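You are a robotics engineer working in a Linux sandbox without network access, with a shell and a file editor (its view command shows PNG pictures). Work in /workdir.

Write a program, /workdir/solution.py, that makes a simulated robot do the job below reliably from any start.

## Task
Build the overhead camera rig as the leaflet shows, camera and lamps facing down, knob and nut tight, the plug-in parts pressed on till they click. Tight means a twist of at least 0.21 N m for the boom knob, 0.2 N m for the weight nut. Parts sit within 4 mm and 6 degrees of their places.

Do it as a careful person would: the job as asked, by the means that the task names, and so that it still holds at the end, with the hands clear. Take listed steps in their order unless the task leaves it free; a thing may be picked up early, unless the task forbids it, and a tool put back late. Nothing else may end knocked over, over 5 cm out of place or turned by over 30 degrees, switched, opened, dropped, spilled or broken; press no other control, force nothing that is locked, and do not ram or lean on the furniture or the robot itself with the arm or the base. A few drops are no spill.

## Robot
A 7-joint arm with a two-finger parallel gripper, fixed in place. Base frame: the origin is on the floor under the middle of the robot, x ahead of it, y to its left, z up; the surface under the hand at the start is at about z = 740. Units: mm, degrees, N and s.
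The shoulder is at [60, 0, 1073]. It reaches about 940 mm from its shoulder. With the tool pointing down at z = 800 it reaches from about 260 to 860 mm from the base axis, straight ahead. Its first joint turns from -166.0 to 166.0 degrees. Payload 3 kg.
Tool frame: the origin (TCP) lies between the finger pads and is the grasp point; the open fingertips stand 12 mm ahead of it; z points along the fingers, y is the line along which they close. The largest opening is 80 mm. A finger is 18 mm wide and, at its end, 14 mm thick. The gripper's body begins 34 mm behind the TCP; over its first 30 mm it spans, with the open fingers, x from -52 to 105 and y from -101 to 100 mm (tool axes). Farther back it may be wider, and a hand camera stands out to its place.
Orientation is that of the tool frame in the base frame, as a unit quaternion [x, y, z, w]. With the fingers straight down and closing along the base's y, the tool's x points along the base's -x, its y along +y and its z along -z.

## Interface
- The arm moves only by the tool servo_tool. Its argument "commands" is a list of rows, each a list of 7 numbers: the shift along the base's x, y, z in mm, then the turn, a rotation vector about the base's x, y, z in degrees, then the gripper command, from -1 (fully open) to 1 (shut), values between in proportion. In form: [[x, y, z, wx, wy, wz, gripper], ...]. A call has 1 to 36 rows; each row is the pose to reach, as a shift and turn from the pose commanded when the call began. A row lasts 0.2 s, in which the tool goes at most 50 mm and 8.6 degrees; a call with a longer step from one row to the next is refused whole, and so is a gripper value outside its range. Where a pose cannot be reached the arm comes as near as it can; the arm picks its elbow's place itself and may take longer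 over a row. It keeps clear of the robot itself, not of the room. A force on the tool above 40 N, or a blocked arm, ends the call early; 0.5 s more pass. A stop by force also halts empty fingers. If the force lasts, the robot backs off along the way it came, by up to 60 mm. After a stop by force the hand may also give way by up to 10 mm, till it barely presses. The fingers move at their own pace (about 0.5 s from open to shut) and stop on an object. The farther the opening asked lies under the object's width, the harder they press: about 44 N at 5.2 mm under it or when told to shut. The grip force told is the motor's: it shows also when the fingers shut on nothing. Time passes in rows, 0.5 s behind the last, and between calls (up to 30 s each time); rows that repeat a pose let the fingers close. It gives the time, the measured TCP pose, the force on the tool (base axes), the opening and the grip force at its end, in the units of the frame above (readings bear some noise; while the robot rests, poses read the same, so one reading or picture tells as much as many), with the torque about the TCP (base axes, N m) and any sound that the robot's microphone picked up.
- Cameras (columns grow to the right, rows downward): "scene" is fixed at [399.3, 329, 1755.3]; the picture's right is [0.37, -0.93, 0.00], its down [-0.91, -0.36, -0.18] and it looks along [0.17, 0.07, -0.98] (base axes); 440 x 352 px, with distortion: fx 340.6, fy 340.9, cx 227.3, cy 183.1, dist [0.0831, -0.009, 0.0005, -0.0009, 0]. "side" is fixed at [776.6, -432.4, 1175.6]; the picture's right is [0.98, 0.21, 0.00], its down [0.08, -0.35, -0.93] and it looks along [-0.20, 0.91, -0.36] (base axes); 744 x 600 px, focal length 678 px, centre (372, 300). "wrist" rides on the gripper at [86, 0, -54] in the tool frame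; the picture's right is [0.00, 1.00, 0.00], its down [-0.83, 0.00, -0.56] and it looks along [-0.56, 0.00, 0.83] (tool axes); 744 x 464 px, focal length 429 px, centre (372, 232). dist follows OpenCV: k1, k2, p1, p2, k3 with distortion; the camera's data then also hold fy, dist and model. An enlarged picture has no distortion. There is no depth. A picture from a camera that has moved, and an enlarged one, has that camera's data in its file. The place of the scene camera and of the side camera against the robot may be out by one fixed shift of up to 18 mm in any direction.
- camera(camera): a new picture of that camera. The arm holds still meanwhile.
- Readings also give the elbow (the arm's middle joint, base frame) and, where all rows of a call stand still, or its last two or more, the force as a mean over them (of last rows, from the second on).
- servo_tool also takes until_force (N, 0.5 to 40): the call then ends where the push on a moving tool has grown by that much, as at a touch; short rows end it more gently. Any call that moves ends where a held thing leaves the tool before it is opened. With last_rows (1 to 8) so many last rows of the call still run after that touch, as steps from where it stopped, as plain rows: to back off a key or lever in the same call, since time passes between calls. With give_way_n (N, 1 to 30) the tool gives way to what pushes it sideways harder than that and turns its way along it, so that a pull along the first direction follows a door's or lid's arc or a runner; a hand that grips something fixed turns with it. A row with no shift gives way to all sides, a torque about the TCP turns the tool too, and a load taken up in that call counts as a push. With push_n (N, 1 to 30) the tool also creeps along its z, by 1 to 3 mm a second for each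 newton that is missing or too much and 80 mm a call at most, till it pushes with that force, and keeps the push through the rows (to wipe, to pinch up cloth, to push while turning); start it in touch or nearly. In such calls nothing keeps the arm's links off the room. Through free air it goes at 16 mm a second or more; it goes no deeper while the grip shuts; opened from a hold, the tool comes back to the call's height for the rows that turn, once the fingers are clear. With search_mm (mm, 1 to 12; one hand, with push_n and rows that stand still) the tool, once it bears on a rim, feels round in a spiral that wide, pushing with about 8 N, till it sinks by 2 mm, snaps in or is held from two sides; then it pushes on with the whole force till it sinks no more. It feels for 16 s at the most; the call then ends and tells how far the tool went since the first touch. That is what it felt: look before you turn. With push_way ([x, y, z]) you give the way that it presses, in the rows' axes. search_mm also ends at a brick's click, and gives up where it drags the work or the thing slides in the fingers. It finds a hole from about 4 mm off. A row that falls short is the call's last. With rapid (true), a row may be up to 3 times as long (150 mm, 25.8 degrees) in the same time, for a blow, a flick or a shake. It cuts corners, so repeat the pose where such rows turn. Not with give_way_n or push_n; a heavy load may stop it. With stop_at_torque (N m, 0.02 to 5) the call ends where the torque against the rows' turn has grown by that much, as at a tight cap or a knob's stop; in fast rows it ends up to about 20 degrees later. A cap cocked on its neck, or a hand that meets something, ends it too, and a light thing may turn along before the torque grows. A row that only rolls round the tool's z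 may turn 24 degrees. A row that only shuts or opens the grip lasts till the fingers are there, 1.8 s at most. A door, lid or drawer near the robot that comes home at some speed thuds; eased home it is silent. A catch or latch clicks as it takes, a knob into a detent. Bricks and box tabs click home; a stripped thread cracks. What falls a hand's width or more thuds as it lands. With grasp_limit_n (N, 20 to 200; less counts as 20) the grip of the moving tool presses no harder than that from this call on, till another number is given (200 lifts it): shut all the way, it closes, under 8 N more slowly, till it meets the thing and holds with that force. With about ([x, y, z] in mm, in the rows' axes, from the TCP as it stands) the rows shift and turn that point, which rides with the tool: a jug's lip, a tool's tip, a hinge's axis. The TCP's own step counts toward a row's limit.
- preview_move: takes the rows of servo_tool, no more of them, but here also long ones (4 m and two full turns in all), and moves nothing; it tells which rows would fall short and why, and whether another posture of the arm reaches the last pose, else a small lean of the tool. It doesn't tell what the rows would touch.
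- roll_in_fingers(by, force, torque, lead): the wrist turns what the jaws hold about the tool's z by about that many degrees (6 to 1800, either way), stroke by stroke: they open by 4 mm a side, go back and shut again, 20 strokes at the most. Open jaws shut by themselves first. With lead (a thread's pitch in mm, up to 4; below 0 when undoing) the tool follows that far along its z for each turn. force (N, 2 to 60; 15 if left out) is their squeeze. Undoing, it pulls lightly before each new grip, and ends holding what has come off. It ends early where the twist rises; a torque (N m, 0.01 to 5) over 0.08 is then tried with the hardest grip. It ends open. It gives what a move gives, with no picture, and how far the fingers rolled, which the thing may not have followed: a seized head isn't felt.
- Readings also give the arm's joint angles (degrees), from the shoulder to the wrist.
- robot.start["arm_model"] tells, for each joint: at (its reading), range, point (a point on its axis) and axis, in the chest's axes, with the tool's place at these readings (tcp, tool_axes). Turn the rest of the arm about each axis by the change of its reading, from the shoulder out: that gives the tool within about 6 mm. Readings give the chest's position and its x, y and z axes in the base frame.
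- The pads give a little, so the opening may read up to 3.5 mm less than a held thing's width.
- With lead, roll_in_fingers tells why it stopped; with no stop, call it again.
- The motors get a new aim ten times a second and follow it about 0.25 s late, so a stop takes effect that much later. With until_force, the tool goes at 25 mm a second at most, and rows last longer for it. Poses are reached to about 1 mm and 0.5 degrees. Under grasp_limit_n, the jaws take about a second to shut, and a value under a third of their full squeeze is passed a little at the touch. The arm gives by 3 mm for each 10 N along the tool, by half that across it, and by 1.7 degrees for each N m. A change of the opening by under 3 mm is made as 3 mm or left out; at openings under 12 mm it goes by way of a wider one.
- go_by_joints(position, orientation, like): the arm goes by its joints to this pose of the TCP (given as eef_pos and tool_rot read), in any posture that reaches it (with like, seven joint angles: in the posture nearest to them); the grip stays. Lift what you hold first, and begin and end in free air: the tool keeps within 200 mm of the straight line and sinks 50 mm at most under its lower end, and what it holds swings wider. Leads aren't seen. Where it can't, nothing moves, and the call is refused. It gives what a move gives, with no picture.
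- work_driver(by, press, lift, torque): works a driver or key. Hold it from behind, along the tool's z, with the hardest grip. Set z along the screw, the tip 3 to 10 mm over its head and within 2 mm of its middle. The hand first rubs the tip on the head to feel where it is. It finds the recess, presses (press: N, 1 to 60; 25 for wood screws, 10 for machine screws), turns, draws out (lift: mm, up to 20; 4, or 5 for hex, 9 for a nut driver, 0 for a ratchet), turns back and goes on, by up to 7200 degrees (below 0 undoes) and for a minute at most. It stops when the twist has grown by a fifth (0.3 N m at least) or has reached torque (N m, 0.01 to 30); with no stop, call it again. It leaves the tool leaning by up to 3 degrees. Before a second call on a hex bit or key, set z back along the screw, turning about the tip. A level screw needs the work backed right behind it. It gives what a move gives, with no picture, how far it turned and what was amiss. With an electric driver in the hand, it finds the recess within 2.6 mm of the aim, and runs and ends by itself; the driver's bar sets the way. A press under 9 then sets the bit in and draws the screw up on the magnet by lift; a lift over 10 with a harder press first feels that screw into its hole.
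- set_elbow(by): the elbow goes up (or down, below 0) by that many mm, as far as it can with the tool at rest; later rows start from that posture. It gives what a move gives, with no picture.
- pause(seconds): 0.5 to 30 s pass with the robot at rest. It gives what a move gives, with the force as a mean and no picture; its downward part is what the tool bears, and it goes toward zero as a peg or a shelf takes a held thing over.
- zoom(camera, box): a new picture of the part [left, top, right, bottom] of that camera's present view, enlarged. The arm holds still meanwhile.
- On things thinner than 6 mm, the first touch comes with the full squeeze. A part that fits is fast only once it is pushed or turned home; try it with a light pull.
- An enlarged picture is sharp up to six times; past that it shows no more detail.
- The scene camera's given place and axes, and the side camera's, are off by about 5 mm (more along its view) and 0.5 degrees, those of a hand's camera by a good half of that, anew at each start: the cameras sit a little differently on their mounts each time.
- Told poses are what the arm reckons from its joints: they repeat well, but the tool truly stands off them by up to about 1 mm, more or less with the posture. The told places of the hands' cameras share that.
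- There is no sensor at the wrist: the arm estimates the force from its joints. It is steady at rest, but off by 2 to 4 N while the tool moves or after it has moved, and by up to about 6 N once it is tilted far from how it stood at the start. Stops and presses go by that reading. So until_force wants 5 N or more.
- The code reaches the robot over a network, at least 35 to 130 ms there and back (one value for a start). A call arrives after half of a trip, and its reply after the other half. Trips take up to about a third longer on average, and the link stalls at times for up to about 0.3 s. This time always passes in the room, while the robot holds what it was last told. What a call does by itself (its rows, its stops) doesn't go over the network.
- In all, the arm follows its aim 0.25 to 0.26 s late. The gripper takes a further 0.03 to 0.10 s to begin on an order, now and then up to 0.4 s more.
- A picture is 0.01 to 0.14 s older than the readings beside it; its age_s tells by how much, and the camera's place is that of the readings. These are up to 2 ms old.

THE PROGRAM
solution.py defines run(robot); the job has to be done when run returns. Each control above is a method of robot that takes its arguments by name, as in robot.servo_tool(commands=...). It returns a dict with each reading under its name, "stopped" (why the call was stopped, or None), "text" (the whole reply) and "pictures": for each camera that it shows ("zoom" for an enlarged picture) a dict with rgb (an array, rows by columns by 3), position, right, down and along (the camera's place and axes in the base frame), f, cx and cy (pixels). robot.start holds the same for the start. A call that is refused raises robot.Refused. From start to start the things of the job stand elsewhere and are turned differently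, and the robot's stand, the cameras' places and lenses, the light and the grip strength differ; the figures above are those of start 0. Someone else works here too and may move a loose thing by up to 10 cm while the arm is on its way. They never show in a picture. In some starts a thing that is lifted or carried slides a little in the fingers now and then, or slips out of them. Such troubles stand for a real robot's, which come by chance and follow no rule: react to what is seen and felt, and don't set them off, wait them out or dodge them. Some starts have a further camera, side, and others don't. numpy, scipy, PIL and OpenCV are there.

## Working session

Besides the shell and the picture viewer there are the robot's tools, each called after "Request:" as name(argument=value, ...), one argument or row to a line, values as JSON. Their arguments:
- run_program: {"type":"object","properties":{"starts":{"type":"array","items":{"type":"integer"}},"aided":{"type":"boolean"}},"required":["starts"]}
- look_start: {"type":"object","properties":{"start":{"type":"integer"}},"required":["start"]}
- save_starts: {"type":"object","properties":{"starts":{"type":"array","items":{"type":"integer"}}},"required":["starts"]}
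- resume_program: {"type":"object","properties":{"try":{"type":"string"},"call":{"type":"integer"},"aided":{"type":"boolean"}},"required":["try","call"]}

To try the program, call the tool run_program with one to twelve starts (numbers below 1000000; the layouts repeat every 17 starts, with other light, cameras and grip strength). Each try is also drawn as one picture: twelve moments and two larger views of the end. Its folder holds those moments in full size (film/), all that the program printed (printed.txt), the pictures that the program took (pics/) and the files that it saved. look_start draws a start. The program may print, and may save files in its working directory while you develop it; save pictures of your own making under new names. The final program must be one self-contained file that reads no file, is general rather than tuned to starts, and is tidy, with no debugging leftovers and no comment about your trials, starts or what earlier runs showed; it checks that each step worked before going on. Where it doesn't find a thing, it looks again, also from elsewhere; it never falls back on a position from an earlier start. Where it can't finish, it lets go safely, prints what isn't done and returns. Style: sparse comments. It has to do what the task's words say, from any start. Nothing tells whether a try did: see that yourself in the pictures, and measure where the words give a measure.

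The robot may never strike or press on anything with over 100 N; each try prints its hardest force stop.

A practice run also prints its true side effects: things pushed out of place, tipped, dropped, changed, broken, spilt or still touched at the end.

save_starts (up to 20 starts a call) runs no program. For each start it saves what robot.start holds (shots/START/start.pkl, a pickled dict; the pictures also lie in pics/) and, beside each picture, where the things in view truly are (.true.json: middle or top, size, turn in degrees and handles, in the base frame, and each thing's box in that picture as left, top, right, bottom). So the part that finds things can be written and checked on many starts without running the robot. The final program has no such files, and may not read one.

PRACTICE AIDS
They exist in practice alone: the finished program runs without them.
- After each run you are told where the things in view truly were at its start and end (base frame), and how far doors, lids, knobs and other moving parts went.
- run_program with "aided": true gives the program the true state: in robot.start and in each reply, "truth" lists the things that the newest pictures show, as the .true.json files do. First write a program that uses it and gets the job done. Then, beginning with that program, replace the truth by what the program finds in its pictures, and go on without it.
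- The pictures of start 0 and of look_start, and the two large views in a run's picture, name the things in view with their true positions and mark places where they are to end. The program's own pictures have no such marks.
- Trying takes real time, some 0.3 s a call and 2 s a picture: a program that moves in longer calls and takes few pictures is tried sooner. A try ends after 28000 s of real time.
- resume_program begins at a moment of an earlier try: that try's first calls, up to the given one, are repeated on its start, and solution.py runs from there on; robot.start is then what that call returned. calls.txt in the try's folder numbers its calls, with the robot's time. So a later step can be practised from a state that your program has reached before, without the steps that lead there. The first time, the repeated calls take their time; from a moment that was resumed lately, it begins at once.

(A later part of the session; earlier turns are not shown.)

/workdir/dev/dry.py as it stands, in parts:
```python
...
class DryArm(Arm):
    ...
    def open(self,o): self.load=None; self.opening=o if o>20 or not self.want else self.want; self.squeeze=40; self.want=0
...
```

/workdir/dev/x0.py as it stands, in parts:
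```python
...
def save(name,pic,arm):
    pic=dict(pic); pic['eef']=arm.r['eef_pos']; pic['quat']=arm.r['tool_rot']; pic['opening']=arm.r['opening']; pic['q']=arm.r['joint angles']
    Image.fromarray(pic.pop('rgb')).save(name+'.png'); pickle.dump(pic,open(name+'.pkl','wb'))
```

Request:
run_program(
  starts=[216,217,218,219,220,221,222,223,224,225,226,227],
)

```text
start 216: the program ran to its end; ended at 1473 s after 774 calls; force stops 0; side effects: none; picture: runs/044_start216/film.png
truly, at the start (base frame, mm): rig base middle [545.0, 402.0, 761.0], turned -42.0 degrees; boom arm middle [717.0, 449.0, 768.0], turned -48.0 degrees; counterweight middle [397.0, 354.0, 745.0], turned 98.0 degrees; counterweight middle [485.0, 235.0, 745.0], turned 22.0 degrees; counterweight middle [589.0, 249.0, 745.0], turned 17.0 degrees; small camera middle [726.0, 123.0, 761.0], turned 164.0 degrees; puck lamp middle [377.0, 611.0, 755.0], turned -160.0 degrees; puck lamp middle [433.0, 792.0, 755.0], turned -70.0 degrees; thick pole middle [522.0, 666.0, 753.0], turned 46.0 degrees; thin pole middle [369.0, 693.0, 796.0], turned -35.0 degrees; boom knob middle [614.0, 603.0, 749.0], turned 98.0 degrees; weight nut middle [650.0, 279.0, 748.0], turned -79.0 degrees; camera battery middle [498.0, 548.0, 749.0], turned 134.0 degrees; plug-in microphone middle [396.0, 194.0, 750.0], turned 13.0 degrees; foam windshield middle [629.0, 202.0, 755.0], turned 176.0 degrees
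truly, at the end (base frame, mm): rig base middle [545.0, 401.0, 761.0], turned -43.0 degrees; boom arm middle [574.0, 432.0, 953.0], turned 47.0 degrees; counterweight middle [497.0, 351.0, 964.0], turned 44.0 degrees; counterweight middle [497.0, 351.0, 954.0], turned -40.0 degrees; counterweight middle [497.0, 351.0, 944.0], turned 80.0 degrees; small camera middle [637.0, 501.0, 938.0], turned -133.0 degrees; puck lamp middle [592.0, 542.0, 938.0], turned -8.0 degrees; puck lamp middle [682.0, 458.0, 938.0], turned -8.0 degrees; thick pole middle [545.0, 401.0, 813.0], turned -43.0 degrees; thin pole middle [545.0, 402.0, 902.0], turned -133.0 degrees; boom knob middle [545.0, 402.0, 954.0], turned -126.0 degrees; weight nut middle [497.0, 351.0, 978.0], turned -131.0 degrees; camera battery middle [637.0, 501.0, 965.0], turned -133.0 degrees; plug-in microphone middle [587.0, 447.0, 963.0], turned -37.0 degrees; foam windshield middle [587.0, 447.0, 984.0], turned -153.0 degrees
The rig is built.

start 217: the program ran to its end; ended at 1474 s after 740 calls; force stops 0; side effects: none; picture: runs/044_start217/film.png
truly, at the start (base frame, mm): rig base middle [638.0, -225.0, 761.0], turned -90.0 degrees; boom arm middle [758.0, -352.0, 768.0], turned -90.0 degrees; counterweight middle [757.0, -169.0, 745.0], turned -93.0 degrees; counterweight middle [819.0, 18.0, 745.0], turned -26.0 degrees; counterweight middle [451.0, 68.0, 745.0], turned -114.0 degrees; small camera middle [465.0, -254.0, 761.0], turned 164.0 degrees; puck lamp middle [690.0, -87.0, 755.0], turned -112.0 degrees; puck lamp middle [433.0, -174.0, 755.0], turned -28.0 degrees; thick pole middle [675.0, 41.0, 753.0], turned 135.0 degrees; thin pole middle [756.0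, 44.0, 796.0], turned -92.0 degrees; boom knob middle [561.0, -356.0, 749.0], turned 12.0 degrees; weight nut middle [594.0, -94.0, 748.0], turned 121.0 degrees; camera battery middle [544.0, -93.0, 749.0], turned 101.0 degrees; plug-in microphone middle [703.0, -593.0, 750.0], turned 135.0 degrees; foam windshield middle [491.0, -179.0, 755.0], turned 172.0 degrees
truly, at the end (base frame, mm): rig base middle [637.0, -225.0, 761.0], turned -90.0 degrees; boom arm middle [679.0, -225.0, 953.0], turned 0.0 degrees; counterweight middle [567.0, -225.0, 944.0], turned 13.0 degrees; counterweight middle [567.0, -225.0, 954.0], turned 50.0 degrees; counterweight middle [567.0, -225.0, 964.0], turned 156.0 degrees; small camera middle [772.0, -225.0, 938.0], turned 180.0 degrees; puck lamp middle [772.0, -163.0, 938.0], turned 8.0 degrees; puck lamp middle [772.0, -287.0, 938.0], turned 107.0 degrees; thick pole middle [637.0, -225.0, 813.0], turned -90.0 degrees; thin pole middle [637.0, -225.0, 902.0], turned 90.0 degrees; boom knob middle [637.0, -225.0, 954.0], turned -135.0 degrees; weight nut middle [567.0, -225.0, 978.0], turned 144.0 degrees; camera battery middle [772.0, -225.0, 965.0], turned 180.0 degrees; plug-in microphone middle [699.0, -225.0, 963.0], turned -90.0 degrees; foam windshield middle [699.0, -225.0, 984.0], turned -127.0 degrees
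The rig is built.

start 218: the program ran to its end; ended at 1447 s after 753 calls; force stops 0; side effects: none; picture: runs/044_start218/film.png
truly, at the start (base frame, mm): rig base middle [577.0, -210.0, 761.0], turned -13.0 degrees; boom arm middle [758.0, -302.0, 768.0], turned -90.0 degrees; counterweight middle [788.0, -110.0, 745.0], turned 155.0 degrees; counterweight middle [440.0, 68.0, 745.0], turned 30.0 degrees; counterweight middle [425.0, -67.0, 745.0], turned 165.0 degrees; small camera middle [538.0, -71.0, 761.0], turned 13.0 degrees; puck lamp middle [696.0, -111.0, 755.0], turned 5.0 degrees; puck lamp middle [583.0, 36.0, 755.0], turned 71.0 degrees; thick pole middle [853.0, 104.0, 753.0], turned 140.0 degrees; thin pole middle [652.0, 60.0, 796.0], turned -128.0 degrees; boom knob middle [638.0, -498.0, 749.0], turned -38.0 degrees; weight nut middle [826.0, -31.0, 748.0], turned -7.0 degrees; camera battery middle [479.0, -413.0, 749.0], turned 47.0 degrees; plug-in microphone middle [559.0, -418.0, 750.0], turned 163.0 degrees; foam windshield middle [809.0, -466.0, 755.0], turned 105.0 degrees
truly, at the end (base frame, mm): rig base middle [578.0, -210.0, 761.0], turned -13.0 degrees; boom arm middle [537.0, -201.0, 953.0], turned 167.0 degrees; counterweight middle [646.0, -226.0, 954.0], turned 47.0 degrees; counterweight middle [646.0, -226.0, 964.0], turned 72.0 degrees; counterweight middle [646.0, -227.0, 944.0], turned -154.0 degrees; small camera middle [446.0, -180.0, 938.0], turned 167.0 degrees; puck lamp middle [432.0, -239.0, 938.0], turned -38.0 degrees; puck lamp middle [460.0, -120.0, 938.0], turned 88.0 degrees; thick pole middle [578.0, -210.0, 813.0], turned -13.0 degrees; thin pole middle [577.0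, -210.0, 902.0], turned -103.0 degrees; boom knob middle [577.0, -210.0, 954.0], turned 72.0 degrees; weight nut middle [646.0, -226.0, 978.0], turned 119.0 degrees; camera battery middle [446.0, -180.0, 965.0], turned 167.0 degrees; plug-in microphone middle [517.0, -196.0, 963.0], turned -103.0 degrees; foam windshield middle [517.0, -196.0, 984.0], turned 2.0 degrees
The rig is built.

start 219: the program ran to its end; ended at 1555 s after 712 calls; force stops 0; side effects: none; picture: runs/044_start219/film.png
truly, at the start (base frame, mm): rig base middle [638.0, -75.0, 761.0], turned -90.0 degrees; boom arm middle [758.0, -202.0, 768.0], turned -90.0 degrees; counterweight middle [567.0, 40.0, 745.0], turned 58.0 degrees; counterweight middle [490.0, 60.0, 745.0], turned -79.0 degrees; counterweight middle [790.0, 50.0, 745.0], turned -165.0 degrees; small camera middle [451.0, -163.0, 761.0], turned -74.0 degrees; puck lamp middle [604.0, 132.0, 755.0], turned -33.0 degrees; puck lamp middle [738.0, 147.0, 755.0], turned -34.0 degrees; thick pole middle [702.0, 24.0, 753.0], turned 131.0 degrees; thin pole middle [687.0, 248.0, 796.0], turned -92.0 degrees; boom knob middle [690.0, -420.0, 749.0], turned 9.0 degrees; weight nut middle [533.0, -145.0, 748.0], turned 105.0 degrees; camera battery middle [476.0, -31.0, 749.0], turned 53.0 degrees; plug-in microphone middle [586.0, -257.0, 750.0], turned -34.0 degrees; foam windshield middle [792.0, -361.0, 755.0], turned -7.0 degrees
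truly, at the end (base frame, mm): rig base middle [637.0, -76.0, 761.0], turned -91.0 degrees; boom arm middle [638.0, -34.0, 953.0], turned 89.0 degrees; counterweight middle [636.0, -146.0, 944.0], turned 147.0 degrees; counterweight middle [635.0, -146.0, 964.0], turned -114.0 degrees; counterweight middle [635.0, -146.0, 954.0], turned 58.0 degrees; small camera middle [640.0, 58.0, 938.0], turned 89.0 degrees; puck lamp middle [579.0, 60.0, 938.0], turned 176.0 degrees; puck lamp middle [702.0, 57.0, 938.0], turned -51.0 degrees; thick pole middle [637.0, -76.0, 813.0], turned -91.0 degrees; thin pole middle [637.0, -76.0, 902.0], turned 179.0 degrees; boom knob middle [637.0, -76.0, 954.0], turned 121.0 degrees; weight nut middle [635.0, -146.0, 978.0], turned 137.0 degrees; camera battery middle [640.0, 58.0, 965.0], turned 89.0 degrees; plug-in microphone middle [638.0, -14.0, 963.0], turned -1.0 degrees; foam windshield middle [638.0, -14.0, 984.0], turned -9.0 degrees
The rig is built.

start 220: the program ran to its end; ended at 1568 s after 810 calls; force stops 0; side effects: none; picture: runs/044_start220/film.png
truly, at the start (base frame, mm): rig base middle [575.0, 398.0, 761.0], turned -45.0 degrees; boom arm middle [746.0, 410.0, 768.0], turned -45.0 degrees; counterweight middle [262.0, 340.0, 745.0], turned 138.0 degrees; counterweight middle [560.0, 530.0, 745.0], turned -44.0 degrees; counterweight middle [382.0, 476.0, 745.0], turned -179.0 degrees; small camera middle [515.0, 281.0, 761.0], turned 43.0 degrees; puck lamp middle [440.0, 668.0, 755.0], turned 176.0 degrees; puck lamp middle [345.0, 541.0, 755.0], turned 87.0 degrees; thick pole middle [617.0, 618.0, 753.0], turned 3.0 degrees; thin pole middle [490.0, 601.0, 796.0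], turned -75.0 degrees; boom knob middle [582.0, 252.0, 749.0], turned -178.0 degrees; weight nut middle [457.0, 558.0, 748.0], turned -5.0 degrees; camera battery middle [563.0, 108.0, 749.0], turned -125.0 degrees; plug-in microphone middle [648.0, 263.0, 750.0], turned 152.0 degrees; foam windshield middle [745.0, 126.0, 755.0], turned -129.0 degrees
truly, at the end (base frame, mm): rig base middle [573.0, 397.0, 761.0], turned -44.0 degrees; boom arm middle [602.0, 427.0, 953.0], turned 46.0 degrees; counterweight middle [525.0, 347.0, 964.0], turned 125.0 degrees; counterweight middle [525.0, 347.0, 944.0], turned 11.0 degrees; counterweight middle [525.0, 347.0, 954.0], turned -147.0 degrees; small camera middle [666.0, 494.0, 938.0], turned 46.0 degrees; puck lamp middle [710.0, 451.0, 938.0], turned 108.0 degrees; puck lamp middle [621.0, 536.0, 938.0], turned -148.0 degrees; thick pole middle [573.0, 397.0, 813.0], turned -43.0 degrees; thin pole middle [573.0, 397.0, 902.0], turned -43.0 degrees; boom knob middle [573.0, 397.0, 954.0], turned 169.0 degrees; weight nut middle [525.0, 346.0, 978.0], turned 10.0 degrees; camera battery middle [666.0, 494.0, 965.0], turned -134.0 degrees; plug-in microphone middle [616.0, 442.0, 963.0], turned -37.0 degrees; foam windshield middle [616.0, 442.0, 984.0], turned -116.0 degrees
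The rig is built.

start 221: the program ran to its end; ended at 1412 s after 749 calls; force stops 0; side effects: none; picture: runs/044_start221/film.png
truly, at the start (base frame, mm): rig base middle [610.0, 363.0, 761.0], turned -45.0 degrees; boom arm middle [815.0, 332.0, 768.0], turned -47.0 degrees; counterweight middle [401.0, 604.0, 745.0], turned -43.0 degrees; counterweight middle [596.0, 619.0, 745.0], turned -94.0 degrees; counterweight middle [702.0, 201.0, 745.0], turned -93.0 degrees; small camera middle [683.0, 458.0, 761.0], turned 56.0 degrees; puck lamp middle [410.0, 464.0, 755.0], turned -26.0 degrees; puck lamp middle [442.0, 530.0, 755.0], turned -100.0 degrees; thick pole middle [555.0, 556.0, 753.0], turned 142.0 degrees; thin pole middle [516.0, 488.0, 796.0], turned -12.0 degrees; boom knob middle [803.0, 169.0, 749.0], turned 68.0 degrees; weight nut middle [399.0, 327.0, 748.0], turned -81.0 degrees; camera battery middle [493.0, 228.0, 749.0], turned -137.0 degrees; plug-in microphone middle [474.0, 290.0, 750.0], turned -137.0 degrees; foam windshield middle [612.0, 190.0, 755.0], turned -76.0 degrees
truly, at the end (base frame, mm): rig base middle [610.0, 361.0, 761.0], turned -43.0 degrees; boom arm middle [638.0, 392.0, 953.0], turned 47.0 degrees; counterweight middle [562.0, 310.0, 964.0], turned -51.0 degrees; counterweight middle [562.0, 310.0, 954.0], turned -76.0 degrees; counterweight middle [562.0, 311.0, 944.0], turned -86.0 degrees; small camera middle [701.0, 460.0, 938.0], turned 47.0 degrees; puck lamp middle [656.0, 503.0, 938.0], turned -53.0 degrees; puck lamp middle [746.0, 418.0, 938.0], turned 22.0 degrees; thick pole middle [610.0, 361.0, 813.0], turned -43.0 degrees; thin pole middle [610.0, 361.0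, 902.0], turned -43.0 degrees; boom knob middle [610.0, 361.0, 954.0], turned -9.0 degrees; weight nut middle [562.0, 310.0, 978.0], turned 31.0 degrees; camera battery middle [701.0, 460.0, 965.0], turned -133.0 degrees; plug-in microphone middle [652.0, 407.0, 963.0], turned -46.0 degrees; foam windshield middle [652.0, 407.0, 984.0], turned -45.0 degrees
The rig is built.

start 222: the program ran to its end; ended at 1575 s after 799 calls; force stops 0; side effects: none; picture: runs/044_start222/film.png
truly, at the start (base frame, mm): rig base middle [646.0, 520.0, 761.0], turned 152.0 degrees; boom arm middle [822.0, 324.0, 768.0], turned -44.0 degrees; counterweight middle [432.0, 587.0, 745.0], turned -31.0 degrees; counterweight middle [448.0, 473.0, 745.0], turned -50.0 degrees; counterweight middle [374.0, 450.0, 745.0], turned -141.0 degrees; small camera middle [502.0, 247.0, 761.0], turned -83.0 degrees; puck lamp middle [382.0, 543.0, 755.0], turned -32.0 degrees; puck lamp middle [582.0, 647.0, 755.0], turned 13.0 degrees; thick pole middle [348.0, 351.0, 753.0], turned -34.0 degrees; thin pole middle [499.0, 565.0, 796.0], turned -51.0 degrees; boom knob middle [762.0, 174.0, 749.0], turned 107.0 degrees; weight nut middle [687.0, 184.0, 748.0], turned -127.0 degrees; camera battery middle [535.0, 333.0, 749.0], turned 133.0 degrees; plug-in microphone middle [659.0, 63.0, 750.0], turned -88.0 degrees; foam windshield middle [797.0, 131.0, 755.0], turned -125.0 degrees
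truly, at the end (base frame, mm): rig base middle [539.0, 106.0, 761.0], turned -120.0 degrees; boom arm middle [575.0, 85.0, 953.0], turned -29.0 degrees; counterweight middle [478.0, 141.0, 964.0], turned -76.0 degrees; counterweight middle [477.0, 141.0, 944.0], turned 22.0 degrees; counterweight middle [478.0, 140.0, 954.0], turned -41.0 degrees; small camera middle [657.0, 39.0, 938.0], turned 150.0 degrees; puck lamp middle [686.0, 94.0, 938.0], turned -152.0 degrees; puck lamp middle [625.0, -14.0, 938.0], turned -17.0 degrees; thick pole middle [539.0, 106.0, 813.0], turned -29.0 degrees; thin pole middle [539.0, 106.0, 902.0], turned -29.0 degrees; boom knob middle [539.0, 106.0, 954.0], turned -112.0 degrees; weight nut middle [478.0, 141.0, 978.0], turned -77.0 degrees; camera battery middle [657.0, 39.0, 965.0], turned -30.0 degrees; plug-in microphone middle [593.0, 76.0, 963.0], turned -115.0 degrees; foam windshield middle [593.0, 76.0, 984.0], turned 159.0 degrees
The rig is built.

start 223: the program ran to its end; ended at 1477 s after 755 calls; force stops 0; side effects: none; picture: runs/044_start223/film.png
truly, at the start (base frame, mm): rig base middle [638.0, -125.0, 761.0], turned -90.0 degrees; boom arm middle [758.0, -252.0, 768.0], turned -90.0 degrees; counterweight middle [622.0, -336.0, 745.0], turned 76.0 degrees; counterweight middle [702.0, -3.0, 745.0], turned 15.0 degrees; counterweight middle [783.0, 28.0, 745.0], turned -11.0 degrees; small camera middle [410.0, -385.0, 761.0], turned -18.0 degrees; puck lamp middle [605.0, -11.0, 755.0], turned 35.0 degrees; puck lamp middle [537.0, 163.0, 755.0], turned 64.0 degrees; thick pole middle [532.0, -73.0, 753.0], turned 83.0 degrees; thin pole middle [868.0, 106.0, 796.0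], turned -92.0 degrees; boom knob middle [677.0, 110.0, 749.0], turned -116.0 degrees; weight nut middle [545.0, 57.0, 748.0], turned 34.0 degrees; camera battery middle [804.0, -81.0, 749.0], turned 124.0 degrees; plug-in microphone middle [561.0, -270.0, 750.0], turned 14.0 degrees; foam windshield middle [514.0, -409.0, 755.0], turned 153.0 degrees
truly, at the end (base frame, mm): rig base middle [638.0, -125.0, 761.0], turned -91.0 degrees; boom arm middle [596.0, -124.0, 953.0], turned 179.0 degrees; counterweight middle [708.0, -127.0, 964.0], turned 90.0 degrees; counterweight middle [708.0, -126.0, 944.0], turned -31.0 degrees; counterweight middle [708.0, -127.0, 954.0], turned -1.0 degrees; small camera middle [504.0, -122.0, 938.0], turned -1.0 degrees; puck lamp middle [502.0, -183.0, 938.0], turned 63.0 degrees; puck lamp middle [505.0, -60.0, 938.0], turned -72.0 degrees; thick pole middle [638.0, -125.0, 813.0], turned -91.0 degrees; thin pole middle [638.0, -125.0, 902.0], turned 89.0 degrees; boom knob middle [638.0, -125.0, 954.0], turned -99.0 degrees; weight nut middle [708.0, -126.0, 978.0], turned 53.0 degrees; camera battery middle [504.0, -122.0, 965.0], turned -1.0 degrees; plug-in microphone middle [576.0, -124.0, 963.0], turned -119.0 degrees; foam windshield middle [576.0, -124.0, 984.0], turned 153.0 degrees
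The rig is built.

start 224: the program ran to its end; ended at 1362 s after 739 calls; force stops 0; side effects: none; picture: runs/044_start224/film.png
truly, at the start (base frame, mm): rig base middle [626.0, -246.0, 761.0], turned -91.0 degrees; boom arm middle [769.0, -401.0, 768.0], turned -95.0 degrees; counterweight middle [603.0, -93.0, 745.0], turned 91.0 degrees; counterweight middle [735.0, -71.0, 745.0], turned 127.0 degrees; counterweight middle [571.0, 20.0, 745.0], turned -162.0 degrees; small camera middle [519.0, -104.0, 761.0], turned -7.0 degrees; puck lamp middle [622.0, 99.0, 755.0], turned 118.0 degrees; puck lamp middle [691.0, 48.0, 755.0], turned 97.0 degrees; thick pole middle [760.0, -161.0, 753.0], turned 177.0 degrees; thin pole middle [804.0, 0.0, 796.0], turned -124.0 degrees; boom knob middle [513.0, -483.0, 749.0], turned 175.0 degrees; weight nut middle [590.0, -37.0, 748.0], turned -160.0 degrees; camera battery middle [585.0, -389.0, 749.0], turned 13.0 degrees; plug-in microphone middle [453.0, -289.0, 750.0], turned -168.0 degrees; foam windshield middle [605.0, -532.0, 755.0], turned 61.0 degrees
truly, at the end (base frame, mm): rig base middle [626.0, -247.0, 761.0], turned -91.0 degrees; boom arm middle [584.0, -246.0, 953.0], turned 179.0 degrees; counterweight middle [696.0, -248.0, 944.0], turned 30.0 degrees; counterweight middle [696.0, -249.0, 954.0], turned -98.0 degrees; counterweight middle [696.0, -249.0, 964.0], turned -133.0 degrees; small camera middle [491.0, -244.0, 938.0], turned -1.0 degrees; puck lamp middle [493.0, -182.0, 938.0], turned 87.0 degrees; puck lamp middle [490.0, -306.0, 938.0], turned -10.0 degrees; thick pole middle [626.0, -247.0, 813.0], turned -91.0 degrees; thin pole middle [626.0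, -247.0, 902.0], turned 89.0 degrees; boom knob middle [626.0, -247.0, 954.0], turned 49.0 degrees; weight nut middle [696.0, -249.0, 978.0], turned 160.0 degrees; camera battery middle [491.0, -244.0, 965.0], turned 179.0 degrees; plug-in microphone middle [564.0, -246.0, 963.0], turned -32.0 degrees; foam windshield middle [564.0, -246.0, 984.0], turned 14.0 degrees
The rig is built.

start 225: the program ran to its end; ended at 1454 s after 734 calls; force stops 0; side effects: none; picture: runs/044_start225/film.png
truly, at the start (base frame, mm): rig base middle [626.0, -127.0, 761.0], turned -91.0 degrees; boom arm middle [766.0, -260.0, 768.0], turned -91.0 degrees; counterweight middle [462.0, -72.0, 745.0], turned 123.0 degrees; counterweight middle [454.0, 23.0, 745.0], turned -17.0 degrees; counterweight middle [610.0, 7.0, 745.0], turned -135.0 degrees; small camera middle [670.0, -476.0, 761.0], turned 96.0 degrees; puck lamp middle [536.0, 62.0, 755.0], turned -100.0 degrees; puck lamp middle [699.0, 125.0, 755.0], turned -5.0 degrees; thick pole middle [414.0, 126.0, 753.0], turned -44.0 degrees; thin pole middle [619.0, 130.0, 796.0], turned -63.0 degrees; boom knob middle [493.0, -142.0, 749.0], turned 93.0 degrees; weight nut middle [777.0, -49.0, 748.0], turned -4.0 degrees; camera battery middle [589.0, -246.0, 749.0], turned 80.0 degrees; plug-in microphone middle [559.0, -392.0, 750.0], turned 135.0 degrees; foam windshield middle [834.0, -425.0, 755.0], turned -26.0 degrees
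truly, at the end (base frame, mm): rig base middle [684.0, -101.0, 761.0], turned -93.0 degrees; boom arm middle [725.0, -103.0, 953.0], turned -3.0 degrees; counterweight middle [613.0, -98.0, 954.0], turned 179.0 degrees; counterweight middle [614.0, -98.0, 964.0], turned -21.0 degrees; counterweight middle [613.0, -98.0, 944.0], turned 117.0 degrees; small camera middle [819.0, -107.0, 938.0], turned 177.0 degrees; puck lamp middle [821.0, -46.0, 938.0], turned 47.0 degrees; puck lamp middle [815.0, -170.0, 938.0], turned 67.0 degrees; thick pole middle [684.0, -101.0, 813.0], turned -93.0 degrees; thin pole middle [684.0, -101.0, 902.0], turned -2.0 degrees; boom knob middle [684.0, -101.0, 954.0], turned -133.0 degrees; weight nut middle [614.0, -98.0, 978.0], turned -90.0 degrees; camera battery middle [819.0, -107.0, 965.0], turned -2.0 degrees; plug-in microphone middle [745.0, -104.0, 963.0], turned -93.0 degrees; foam windshield middle [745.0, -104.0, 984.0], turned 105.0 degrees
The rig is built.

start 226: the program ran to its end; ended at 1316 s after 689 calls; force stops 0; side effects: none; picture: runs/044_start226/film.png
truly, at the start (base frame, mm): rig base middle [765.0, -23.0, 761.0], turned -68.0 degrees; boom arm middle [755.0, -262.0, 768.0], turned -90.0 degrees; counterweight middle [618.0, 19.0, 745.0], turned -132.0 degrees; counterweight middle [364.0, 44.0, 745.0], turned 17.0 degrees; counterweight middle [553.0, 98.0, 745.0], turned 92.0 degrees; small camera middle [584.0, -72.0, 761.0], turned 129.0 degrees; puck lamp middle [712.0, 179.0, 755.0], turned -27.0 degrees; puck lamp middle [835.0, 138.0, 755.0], turned -173.0 degrees; thick pole middle [530.0, 219.0, 753.0], turned -163.0 degrees; thin pole middle [705.0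, 117.0, 796.0], turned -69.0 degrees; boom knob middle [541.0, -234.0, 749.0], turned 119.0 degrees; weight nut middle [640.0, 108.0, 748.0], turned 91.0 degrees; camera battery middle [516.0, -374.0, 749.0], turned -178.0 degrees; plug-in microphone middle [460.0, -83.0, 750.0], turned 51.0 degrees; foam windshield middle [662.0, -491.0, 755.0], turned -147.0 degrees; corn cob round middle [596.0, -577.0, 759.0], turned -90.0 degrees
truly, at the end (base frame, mm): rig base middle [764.0, -23.0, 761.0], turned -68.0 degrees; boom arm middle [780.0, -62.0, 953.0], turned -69.0 degrees; counterweight middle [740.0, 42.0, 944.0], turned -171.0 degrees; counterweight middle [739.0, 42.0, 964.0], turned 38.0 degrees; counterweight middle [739.0, 43.0, 954.0], turned 109.0 degrees; small camera middle [812.0, -149.0, 938.0], turned 111.0 degrees; puck lamp middle [755.0, -172.0, 938.0], turned 54.0 degrees; puck lamp middle [870.0, -127.0, 938.0], turned -136.0 degrees; thick pole middle [764.0, -23.0, 813.0], turned -158.0 degrees; thin pole middle [765.0, -23.0, 902.0], turned -158.0 degrees; boom knob middle [765.0, -23.0, 954.0], turned 75.0 degrees; weight nut middle [739.0, 42.0, 978.0], turned 58.0 degrees; camera battery middle [812.0, -149.0, 965.0], turned 111.0 degrees; plug-in microphone middle [787.0, -81.0, 963.0], turned -159.0 degrees; foam windshield middle [787.0, -81.0, 984.0], turned 99.0 degrees
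The rig is built.

start 227: the program ran to its end; ended at 1350 s after 721 calls; force stops 0; side effects: none; picture: runs/044_start227/film.png
truly, at the start (base frame, mm): rig base middle [638.0, -175.0, 761.0], turned -90.0 degrees; boom arm middle [776.0, -327.0, 768.0], turned -89.0 degrees; counterweight middle [762.0, 12.0, 745.0], turned -77.0 degrees; counterweight middle [464.0, 142.0, 745.0], turned -161.0 degrees; counterweight middle [687.0, 67.0, 745.0], turned -158.0 degrees; small camera middle [656.0, -13.0, 761.0], turned -43.0 degrees; puck lamp middle [470.0, -17.0, 755.0], turned -12.0 degrees; puck lamp middle [582.0, 42.0, 755.0], turned 4.0 degrees; thick pole middle [400.0, -126.0, 753.0], turned -4.0 degrees; thin pole middle [745.0, 102.0, 796.0], turned -78.0 degrees; boom knob middle [634.0, -463.0, 749.0], turned 46.0 degrees; weight nut middle [539.0, -120.0, 748.0], turned 143.0 degrees; camera battery middle [454.0, -258.0, 749.0], turned -169.0 degrees; plug-in microphone middle [537.0, -392.0, 750.0], turned 128.0 degrees; foam windshield middle [649.0, -553.0, 755.0], turned 5.0 degrees
truly, at the end (base frame, mm): rig base middle [637.0, -175.0, 761.0], turned -90.0 degrees; boom arm middle [679.0, -175.0, 953.0], turned 0.0 degrees; counterweight middle [567.0, -174.0, 944.0], turned -92.0 degrees; counterweight middle [568.0, -174.0, 964.0], turned 62.0 degrees; counterweight middle [568.0, -175.0, 954.0], turned -68.0 degrees; small camera middle [772.0, -175.0, 938.0], turned 180.0 degrees; puck lamp middle [773.0, -238.0, 938.0], turned 138.0 degrees; puck lamp middle [773.0, -114.0, 938.0], turned 154.0 degrees; thick pole middle [638.0, -175.0, 813.0], turned -90.0 degrees; thin pole middle [638.0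, -175.0, 902.0], turned 0.0 degrees; boom knob middle [638.0, -175.0, 954.0], turned 0.0 degrees; weight nut middle [567.0, -174.0, 978.0], turned 145.0 degrees; camera battery middle [772.0, -175.0, 965.0], turned 180.0 degrees; plug-in microphone middle [699.0, -175.0, 963.0], turned -91.0 degrees; foam windshield middle [699.0, -175.0, 984.0], turned 51.0 degrees
The rig is built.
```

```bash
cd /workdir; ls runs/044_start216 | head; head -30 runs/044_start216/calls.txt | cut -c1-200; for f in /tmp/ev.py /tmp/ev2.py /tmp/ev3.py /tmp/ev4.py; do echo "--- $f"; cat $f; done
```

```text
calls.txt
film
film.png
pics
printed.txt
solution.py
1 1.4 s servo_tool
2 2.9 s servo_tool
3 5.1 s servo_tool
4 6.5 s go_by_joints
5 6.5 s camera
6 9.1 s servo_tool
7 10.4 s go_by_joints
8 10.4 s camera
9 12.2 s servo_tool
10 12.3 s camera
11 14.5 s servo_tool
12 14.5 s camera
13 16.7 s servo_tool
14 18.1 s go_by_joints
15 18.1 s camera
16 23.8 s servo_tool
17 23.8 s camera
18 27.6 s servo_tool
19 28.9 s go_by_joints
20 28.9 s camera
21 30.7 s servo_tool
22 32.5 s servo_tool
23 32.5 s camera
24 36.3 s servo_tool
25 37.3 s go_by_joints
26 37.4 s camera
27 47.3 s servo_tool
28 49.0 s servo_tool
29 53.0 s servo_tool
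30 54.3 s servo_tool
--- /tmp/ev.py
import json,glob,sys,numpy as np,cv2
from PIL import Image
M=np.c_[[0,1,0],[-.83,0,-.56],[-.56,0,.83]]
rows=[]
for d in sorted(glob.glob('/workdir/runs/041_*')):
    ev=[]
    for f in sorted(glob.glob(d+'/pics/*_wrist.json'),key=lambda f:int(f.split('/')[-1].split('_')[0])):
        j=json.load(open(f)); R=np.c_[j['right'],j['down'],j['along']]@M.T
        ev.append((int(f.split('/')[-1].split('_')[0]),np.array(j['position'])-R@[86,0,-54],R[:,2],f))
    grips=[]
    for a,b,c in zip(ev,ev[1:],ev[2:]):
        d1,d2=np.linalg.norm(a[1]-b[1]),np.linalg.norm(b[1]-c[1])
        if 24<d1<36 and 24<d2<36 and np.linalg.norm(a[1]-c[1])>54 and c[1][2]<a[1][2]-25: grips.append(c)
    print(d[-3:],len(grips),' '.join(f"{g[0]}:({g[1][0]:.0f},{g[1][1]:.0f},{g[1][2]:.0f})" for g in grips))
    ims=[]
    for g in grips:
        im=cv2.resize(np.array(Image.open(g[3][:-4]+'png').convert('RGB'))[150:400,247:497],(80,80),interpolation=cv2.INTER_AREA); ims.append(im)
    lab=np.zeros((80,50,3),np.uint8); cv2.putText(lab,d[-3:],(2,45),0,0.6,(255,255,0),2)
    rows.append(np.hstack([lab]+ims+[np.zeros((80,80,3),np.uint8)]*(20-len(ims))))
Image.fromarray(np.vstack(rows)).save('/tmp/m.png')
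--- /tmp/ev2.py
import json,glob,sys,numpy as np,cv2
from PIL import Image
M=np.c_[[0,1,0],[-.83,0,-.56],[-.56,0,.83]]
Q={208:[172,625],210:[555],211:[154,486,561,603],212:[163],213:[227,259],214:[418,462],215:[273]}
rows=[]
for s,ns in Q.items():
    d=f'/workdir/runs/041_start{s}'; ev=[]
    for f in sorted(glob.glob(d+'/pics/*_wrist.json'),key=lambda f:int(f.split('/')[-1].split('_')[0])):
        j=json.load(open(f)); R=np.c_[j['right'],j['down'],j['along']]@M.T
        ev.append((int(f.split('/')[-1].split('_')[0]),np.array(j['position'])-R@[86,0,-54],f))
    for n in ns:
        i=[e[0] for e in ev].index(n); seq=ev[i:i+8]
        print(s,' '.join(f"{g[0]}:({g[1][0]:.0f},{g[1][1]:.0f},{g[1][2]:.0f})" for g in seq))
        ims=[cv2.resize(np.array(Image.open(g[2][:-4]+'png').convert('RGB')),(192,120),interpolation=cv2.INTER_AREA) for g in seq]
        cv2.putText(ims[0],f'{s}:{n}',(2,16),0,0.55,(255,255,0),2); rows.append(np.hstack(ims))
Image.fromarray(np.vstack(rows)).save('/tmp/m.png')
--- /tmp/ev3.py
import json,glob,sys,numpy as np,cv2
from PIL import Image
M=np.c_[[0,1,0],[-.83,0,-.56],[-.56,0,.83]]
Q=[(210,512),(211,436),(214,372),(215,308),(204,358),(205,270),(212,75),(212,105),(211,688),(211,715)]
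rows=[]
for s,n in Q:
    d=f'/workdir/runs/041_start{s}'; ev=[]
    for f in sorted(glob.glob(d+'/pics/*_wrist.json'),key=lambda f:int(f.split('/')[-1].split('_')[0])):
        j=json.load(open(f)); R=np.c_[j['right'],j['down'],j['along']]@M.T
        ev.append((int(f.split('/')[-1].split('_')[0]),np.array(j['position'])-R@[86,0,-54],f))
    seq=[e for e in ev if e[0]>=n][:8]
    print(s,' '.join(f"{g[0]}:({g[1][0]:.0f},{g[1][1]:.0f},{g[1][2]:.0f})" for g in seq))
    ims=[cv2.resize(np.array(Image.open(g[2][:-4]+'png').convert('RGB')),(192,120),interpolation=cv2.INTER_AREA) for g in seq]
    cv2.putText(ims[0],f'{s}:{n}',(2,16),0,0.55,(255,255,0),2); rows.append(np.hstack(ims))
Image.fromarray(np.vstack(rows)).save('/tmp/m.png')
--- /tmp/ev4.py
import json,glob,sys,numpy as np,cv2
from PIL import Image
M=np.c_[[0,1,0],[-.83,0,-.56],[-.56,0,.83]]
d='/workdir/runs/041_start210'; ims=[]
for f in sorted(glob.glob(d+'/pics/*_wrist.json'),key=lambda f:int(f.split('/')[-1].split('_')[0])):
    n=int(f.split('/')[-1].split('_')[0])
    if not 520<n<700: continue
    j=json.load(open(f)); R=np.c_[j['right'],j['down'],j['along']]@M.T; p=np.array(j['position'])-R@[86,0,-54]
    im=np.array(Image.open(f[:-4]+'png').convert('RGB')); a=im.astype(int)
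    g=((a[...,1]>a[...,0]*1.25)&(a[...,1]>a[...,2]*1.1)&(a[...,1]>35)).astype(np.uint8)
    k,lab,st,c=cv2.connectedComponentsWithStats(g)
    if k<2: print(n,'none'); continue
    i=1+st[1:,4].argmax(); r=int(max(st[i,2],st[i,3])*0.9)+8; x,y=c[i].astype(int)
    big=cv2.copyMakeBorder(im,200,200,200,200,cv2.BORDER_CONSTANT)
    crop=cv2.resize(big[y+200-r:y+200+r,x+200-r:x+200+r],(200,200),interpolation=cv2.INTER_CUBIC)
    crop=(255*(crop/255.)**0.7).astype(np.uint8)
    cv2.putText(crop,f'{n} z{p[2]:.0f} l{np.degrees(np.arccos(-R[2,2])):.0f}',(2,14),0,0.5,(255,255,0),1); ims.append(crop)
while len(ims)%8: ims.append(ims[0]*0)
Image.fromarray(np.vstack([np.hstack(ims[i:i+8]) for i in range(0,len(ims),8)])).save('/tmp/m.png'); print(len(ims))
```

```bash
cd /workdir && sed -i 's/041_/044_/' /tmp/ev.py && python3 /tmp/ev.py; for d in runs/044_*; do echo $d rolls: $(grep roll_in $d/calls.txt | awk '{printf "%s@%s ", $1, $2}'); done
```

```text
216 16 58:(511,655,758) 96:(253,475,758) 145:(368,693,824) 193:(689,480,756) 240:(608,602,757) 269:(309,497,761) 371:(588,248,755) 416:(485,233,754) 459:(337,356,754) 504:(650,278,761) 565:(725,122,780) 607:(497,548,762) 658:(376,611,770) 703:(431,788,772) 750:(399,194,758) 797:(629,201,756)
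217 15 81:(757,-171,756) 123:(664,51,759) 173:(757,42,824) 222:(758,-311,756) 269:(561,-357,760) 334:(434,-396,754) 381:(819,17,754) 423:(451,66,754) 466:(593,-94,761) 524:(465,-255,783) 567:(544,-94,761) 619:(690,-88,769) 669:(434,-175,770) 713:(701,-592,758) 761:(491,-181,758)
218 17 57:(809,-466,763) 99:(842,115,758) 151:(653,59,824) 199:(759,-260,756) 240:(639,-498,760) 304:(427,-65,757) 341:(490,-36,785) 346:(497,-50,757) 390:(789,-110,753) 430:(442,68,754) 473:(827,-31,761) 540:(544,-74,781) 590:(480,-413,760) 635:(697,-111,769) 679:(585,37,769) 722:(556,-416,757) 770:(389,-507,756)
219 14 64:(693,34,758) 115:(687,248,824) 163:(758,-161,757) 209:(691,-421,760) 277:(566,37,758) 327:(790,53,758) 375:(488,57,754) 418:(534,-146,760) 490:(452,-164,782) 535:(476,-32,760) 584:(604,133,772) 633:(740,148,771) 673:(589,-259,758) 722:(793,-361,757)
220 18 56:(716,440,756) 92:(601,617,758) 159:(328,389,757) 207:(489,600,824) 257:(634,16,756) 294:(582,252,761) 353:(558,530,757) 397:(381,476,755) 438:(261,339,755) 482:(457,558,757) 516:(511,461,761) 575:(514,281,782) 623:(563,108,761) 670:(345,541,769) 711:(439,666,772) 755:(654,259,754) 783:(613,143,758) 829:(745,125,755)
221 16 51:(766,384,761) 88:(683,457,763) 123:(551,559,757) 177:(515,487,823) 223:(703,21,756) 268:(801,169,761) 327:(702,200,754) 370:(594,618,757) 412:(401,603,755) 455:(399,327,757) 516:(259,441,782) 561:(489,224,761) 616:(410,463,770) 661:(442,530,771) 713:(471,288,758) 764:(612,190,756)
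222 17 57:(646,521,777) 93:(659,72,755) 125:(361,342,758) 172:(500,565,831) 221:(771,374,762) 263:(763,175,758) 289:(422,347,761) 379:(431,392,755) 418:(375,451,755) 459:(433,587,755) 503:(688,184,762) 575:(501,247,783) 619:(536,334,761) 669:(384,542,770) 707:(582,647,772) 758:(620,265,759) 815:(798,132,759)
223 15 91:(444,-10,758) 144:(863,105,824) 189:(758,-210,758) 232:(677,109,761) 292:(702,-4,755) 333:(784,27,755) 374:(623,-336,755) 414:(545,56,761) 472:(410,-387,779) 521:(803,-81,764) 591:(605,-12,769) 643:(537,162,769) 687:(562,-276,758) 719:(391,-366,758) 765:(514,-411,756)
224 14 64:(744,-162,758) 117:(802,0,823) 162:(773,-363,757) 209:(511,-485,761) 277:(602,-93,754) 321:(734,-73,754) 361:(570,20,754) 402:(590,-38,757) 492:(518,-100,777) 543:(584,-390,762) 596:(690,47,770) 644:(621,98,769) 690:(450,-290,757) 746:(604,-534,755)
225 15 59:(428,115,758) 137:(620,130,824) 183:(767,-219,758) 227:(495,-143,761) 287:(612,7,754) 332:(463,-74,755) 376:(455,22,755) 418:(778,-47,758) 450:(462,-282,761) 514:(671,-476,784) 557:(590,-246,761) 609:(537,62,769) 652:(701,125,769) 696:(557,-390,758) 742:(834,-425,764)
226 14 61:(507,213,758) 115:(704,116,824) 165:(753,-221,756) 209:(540,-235,760) 274:(618,19,754) 318:(552,98,754) 363:(365,44,757) 405:(639,108,756) 464:(584,-72,782) 507:(515,-374,760) 558:(834,139,772) 602:(711,178,769) 645:(461,-82,758) 690:(662,-492,760)
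227 15 52:(415,-128,759) 105:(744,101,825) 152:(774,-286,757) 204:(633,-464,761) 262:(761,12,755) 309:(686,66,755) 355:(463,141,755) 410:(538,-120,757) 447:(410,-382,762) 510:(655,-14,780) 553:(453,-258,760) 600:(582,41,769) 645:(470,-18,770) 686:(535,-390,759) 733:(649,-555,757)
runs/044_start216 rolls: 260@469.2 264@534.0 268@572.5 486@961.9 490@1024.9 494@1080.3
runs/044_start217 rolls: 263@499.6 265@562.9 269@603.5 445@926.4 449@990.7 452@1034.0
runs/044_start218 rolls: 233@441.5 237@507.9 241@536.3 454@922.9 456@985.4 460@1028.1
runs/044_start219 rolls: 203@403.4 207@469.4 211@498.3 404@855.8 408@920.2 412@992.0 416@1065.8 418@1131.4
runs/044_start220 rolls: 283@545.9 287@612.5 291@652.9 496@1018.8 500@1083.0 502@1119.6
runs/044_start221 rolls: 260@468.4 264@535.5 268@574.1 437@871.4 441@935.1 444@968.8
runs/044_start222 rolls: 286@516.5 290@582.5 294@623.4 486@981.9 490@1045.6 494@1114.1 498@1155.5
runs/044_start223 rolls: 225@438.7 229@505.1 233@544.1 396@829.4 400@892.6 404@959.6
runs/044_start224 rolls: 210@395.1 213@460.0 217@488.0 414@824.4 418@888.2 422@926.4
runs/044_start225 rolls: 221@427.8 225@494.2 229@523.0 438@897.6 442@960.6 446@1043.4
runs/044_start226 rolls: 204@390.6 208@456.2 212@494.1 387@799.8 391@863.6 395@903.6
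runs/044_start227 rolls: 197@360.6 201@425.4 205@464.8 433@858.2 437@922.1 441@959.0
```

View /tmp/m.png

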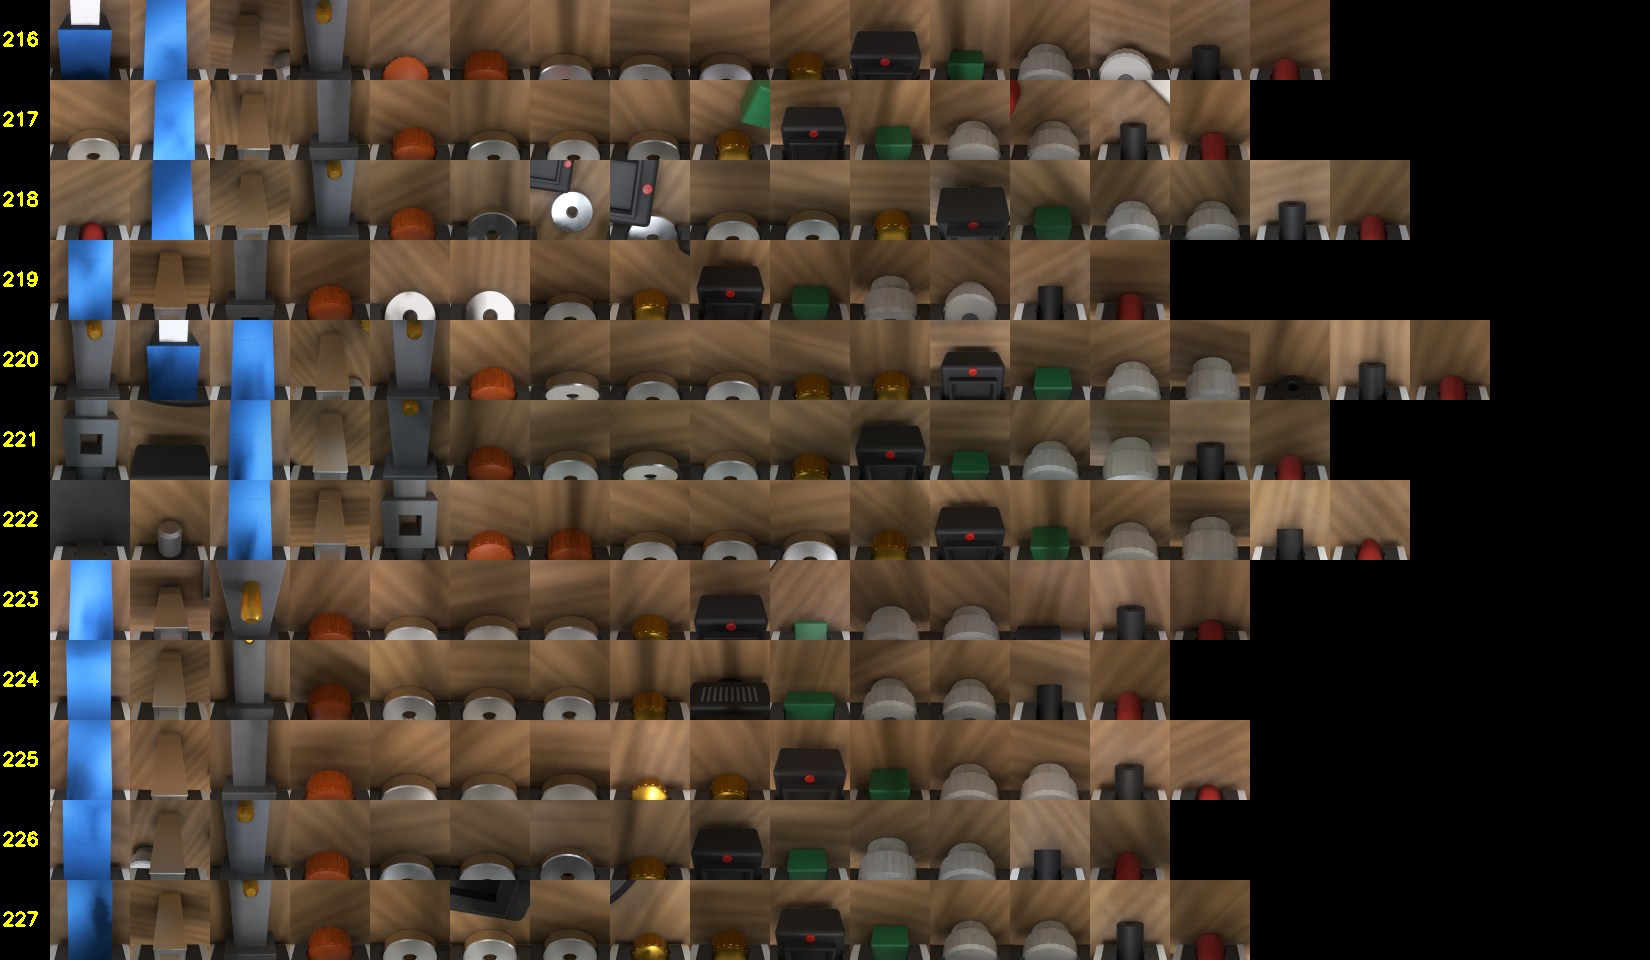

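```bash
cd /workdir && grep -n "def roll" -A14 dev/f_arm.py; sed -n 395,425p runs/044_start219/calls.txt | tr '\n' ';'; echo; grep -h "roll" runs/043_*/log.txt | grep -v reply | cut -c1-330 | head -40
```

```text
107:    def roll(self, by, lead, torque):
108-        self.call("roll_in_fingers", by=by, force=30, torque=torque, lead=lead)
109-        self.grip = float(np.clip(1 - self.opening / 40, -1, 1))
110-
111-    def look(self):
112-        picture = self.robot.camera(camera="wrist")["pictures"]["wrist"]
113-        tool = pose(self.tool[:3, 3], camera_of(picture)[:3, :3] @ self.told_axes.T)
114-        return View(picture, tool, self.mount, [(fingers(round(self.opening)), tool)])
395 783.1 s servo_tool;396 784.4 s servo_tool;397 785.6 s servo_tool;398 786.8 s servo_tool;399 786.9 s camera;400 788.4 s servo_tool;401 789.6 s servo_tool;402 790.9 s servo_tool;403 792.1 s servo_tool;404 855.8 s roll_in_fingers;405 857.0 s servo_tool;406 858.2 s servo_tool;407 859.4 s servo_tool;408 920.2 s roll_in_fingers;409 921.4 s servo_tool;410 922.6 s servo_tool;411 923.9 s servo_tool;412 992.0 s roll_in_fingers;413 993.3 s servo_tool;414 994.5 s servo_tool;415 995.7 s servo_tool;416 1065.8 s roll_in_fingers;417 1067.0 s servo_tool;418 1131.4 s roll_in_fingers;419 1132.6 s servo_tool;420 1135.1 s servo_tool;421 1135.2 s camera;422 1136.7 s servo_tool;423 1136.8 s camera;424 1138.3 s servo_tool;425 1138.4 s camera;
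564|61 roll None [ 0.2  0.4 21.1]  960.0
630|61 roll None [ 0.1  0.4 18.1]  900.0
667|61 roll the twist at the wrist rose to the torque asked for [ 0.3  0.5 17. ]  290.0
1004|102 roll None [ 0.5 -0.1 20. ]  940.0
1068|102 roll None [ 0.1 -0.8 17.4]  900.0
1115|102 roll the twist at the wrist rose to the torque asked for [ 0.6 -0.7 16.2]  322.0
388|47 roll None [ 0.1 -0.3 18.8]  980.0
454|47 roll None [ 0.5  0.1 15.8]  900.0
492|47 roll the twist at the wrist rose to the torque asked for [ 0.5 -0.7 14.8]  270.0
806|88 roll None [-0.7 -0.8 18.7]  1190.0
870|88 roll None [-0.2  0.3 15.6]  880.0
943|88 roll None [ 0.   0.6 16.1]  900.0
1017|88 roll None [-0.2  0.7 16.1]  900.0
1092|88 roll None [-0.7 -1.1 15.9]  900.0
1145|91 roll the twist at the wrist rose to the torque asked for [-0.3 -0.7 16.2]  292.0
414|46 roll None [-0.6  0.5 17.9]  1100.0
479|46 roll None [ 0.5  1.3 14.8]  890.0
508|46 roll the twist at the wrist rose to the torque asked for [ 0.2  0.2 15.3]  135.0
810|87 roll None [-0.8  0.4 20.1]  1070.0
875|87 roll None [-0.4  0.2 18.2]  880.0
914|87 roll the twist at the wrist rose to the torque asked for [ 0.1  0.7 18.5]  243.0
367|47 roll None [-0.4 -0.3 18.7]  960.0
433|47 roll None [ 0.1 -0.6 15. ]  900.0
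471|47 roll the twist at the wrist rose to the torque asked for [-0.1 -0.4 14.9]  311.0
876|93 roll None [-0.6 -0.5 20.2]  900.0
941|93 roll None [ 0.1  0.2 17.3]  900.0
1007|93 roll the twist at the wrist rose to the torque asked for [ 0.  -0.6 16.3]  658.0
573|62 roll None [ 0.  -1.  18.8]  1130.0
639|62 roll None [-0.3  0.5 16.4]  900.0
669|62 roll the twist at the wrist rose to the torque asked for [-0.3 -0.1 15.7]  149.0
1057|111 roll None [ 0.2 -0.6 18.5]  990.0
1119|111 roll None [-0.1 -0.  15.6]  900.0
1181|111 roll the twist at the wrist rose to the torque asked for [ 0.5  1.  13.5]  562.0
693|73 roll None [ 0.7  0.5 19.5]  1130.0
759|73 roll None [ 0.6  0.5 16.3]  890.0
785|73 roll the twist at the wrist rose to the torque asked for [ 0.4  0.9 15.6]  135.0
1150|119 roll None [-0.9 -0.2 20.2]  1010.0
1213|119 roll None [ 0.1  0.1 17.4]  900.0
1258|119 roll the twist at the wrist rose to the torque asked for [-0.6 -0.3 17.8]  264.0
```

```bash
cd /workdir && cat > /tmp/ev3.py <<'E'
import json,glob,sys,numpy as np,cv2
from PIL import Image
M=np.c_[[0,1,0],[-.83,0,-.56],[-.56,0,.83]]
run=sys.argv[1]; Q=[tuple(map(int,a.split(':'))) for a in sys.argv[2:]]
rows=[]
for s,n in Q:
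    d=f'/workdir/runs/{run}_start{s}'; ev=[]
    for f in sorted(glob.glob(d+'/pics/*_wrist.json'),key=lambda f:int(f.split('/')[-1].split('_')[0])):
        j=json.load(open(f)); R=np.c_[j['right'],j['down'],j['along']]@M.T
        ev.append((int(f.split('/')[-1].split('_')[0]),np.array(j['position'])-R@[86,0,-54],f))
    seq=[e for e in ev if e[0]>=n][:7]
    print(s,' '.join(f"{g[0]}:({g[1][0]:.0f},{g[1][1]:.0f},{g[1][2]:.0f})" for g in seq))
    ims=[cv2.resize(np.array(Image.open(g[2][:-4]+'png').convert('RGB')),(240,150),interpolation=cv2.INTER_AREA) for g in seq]
    for im,g in zip(ims,seq): cv2.putText(im,f'{s}:{g[0]}',(2,16),0,0.5,(255,255,0),1)
    ims+=[ims[0]*0]*(7-len(ims)); rows.append(np.hstack(ims))
Image.fromarray(np.vstack(rows)).save('/tmp/m.png')
E
python3 /tmp/ev3.py 044 218:296 218:330 219:418 219:445 222:503 222:530
```

```text
218 298:(427,-58,786) 304:(427,-65,757) 306:(426,-65,776) 314:(459,16,965) 317:(492,-56,978) 320:(440,-117,965) 324:(489,-22,845)
218 336:(483,-24,811) 341:(490,-36,785) 346:(497,-50,757) 348:(497,-49,807) 355:(691,-184,1013) 357:(668,-282,1012) 359:(645,-225,1005)
219 418:(534,-146,760) 420:(533,-146,780) 427:(600,-130,1015) 430:(644,-104,1016) 432:(639,-148,1007) 443:(639,-147,997) 470:(636,-148,1045)
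219 470:(636,-148,1045) 472:(666,-166,1052) 474:(693,-124,1053) 479:(451,-164,843) 484:(452,-164,813) 490:(452,-164,782) 492:(452,-164,803)
222 503:(688,184,762) 505:(687,184,782) 512:(509,122,1017) 514:(484,80,1017) 516:(477,141,1009) 527:(478,141,998) 550:(478,141,1046)
222 550:(478,141,1046) 552:(516,162,1054) 554:(507,87,1055) 564:(501,247,843) 569:(502,247,813) 575:(501,247,783) 577:(502,247,803)
```

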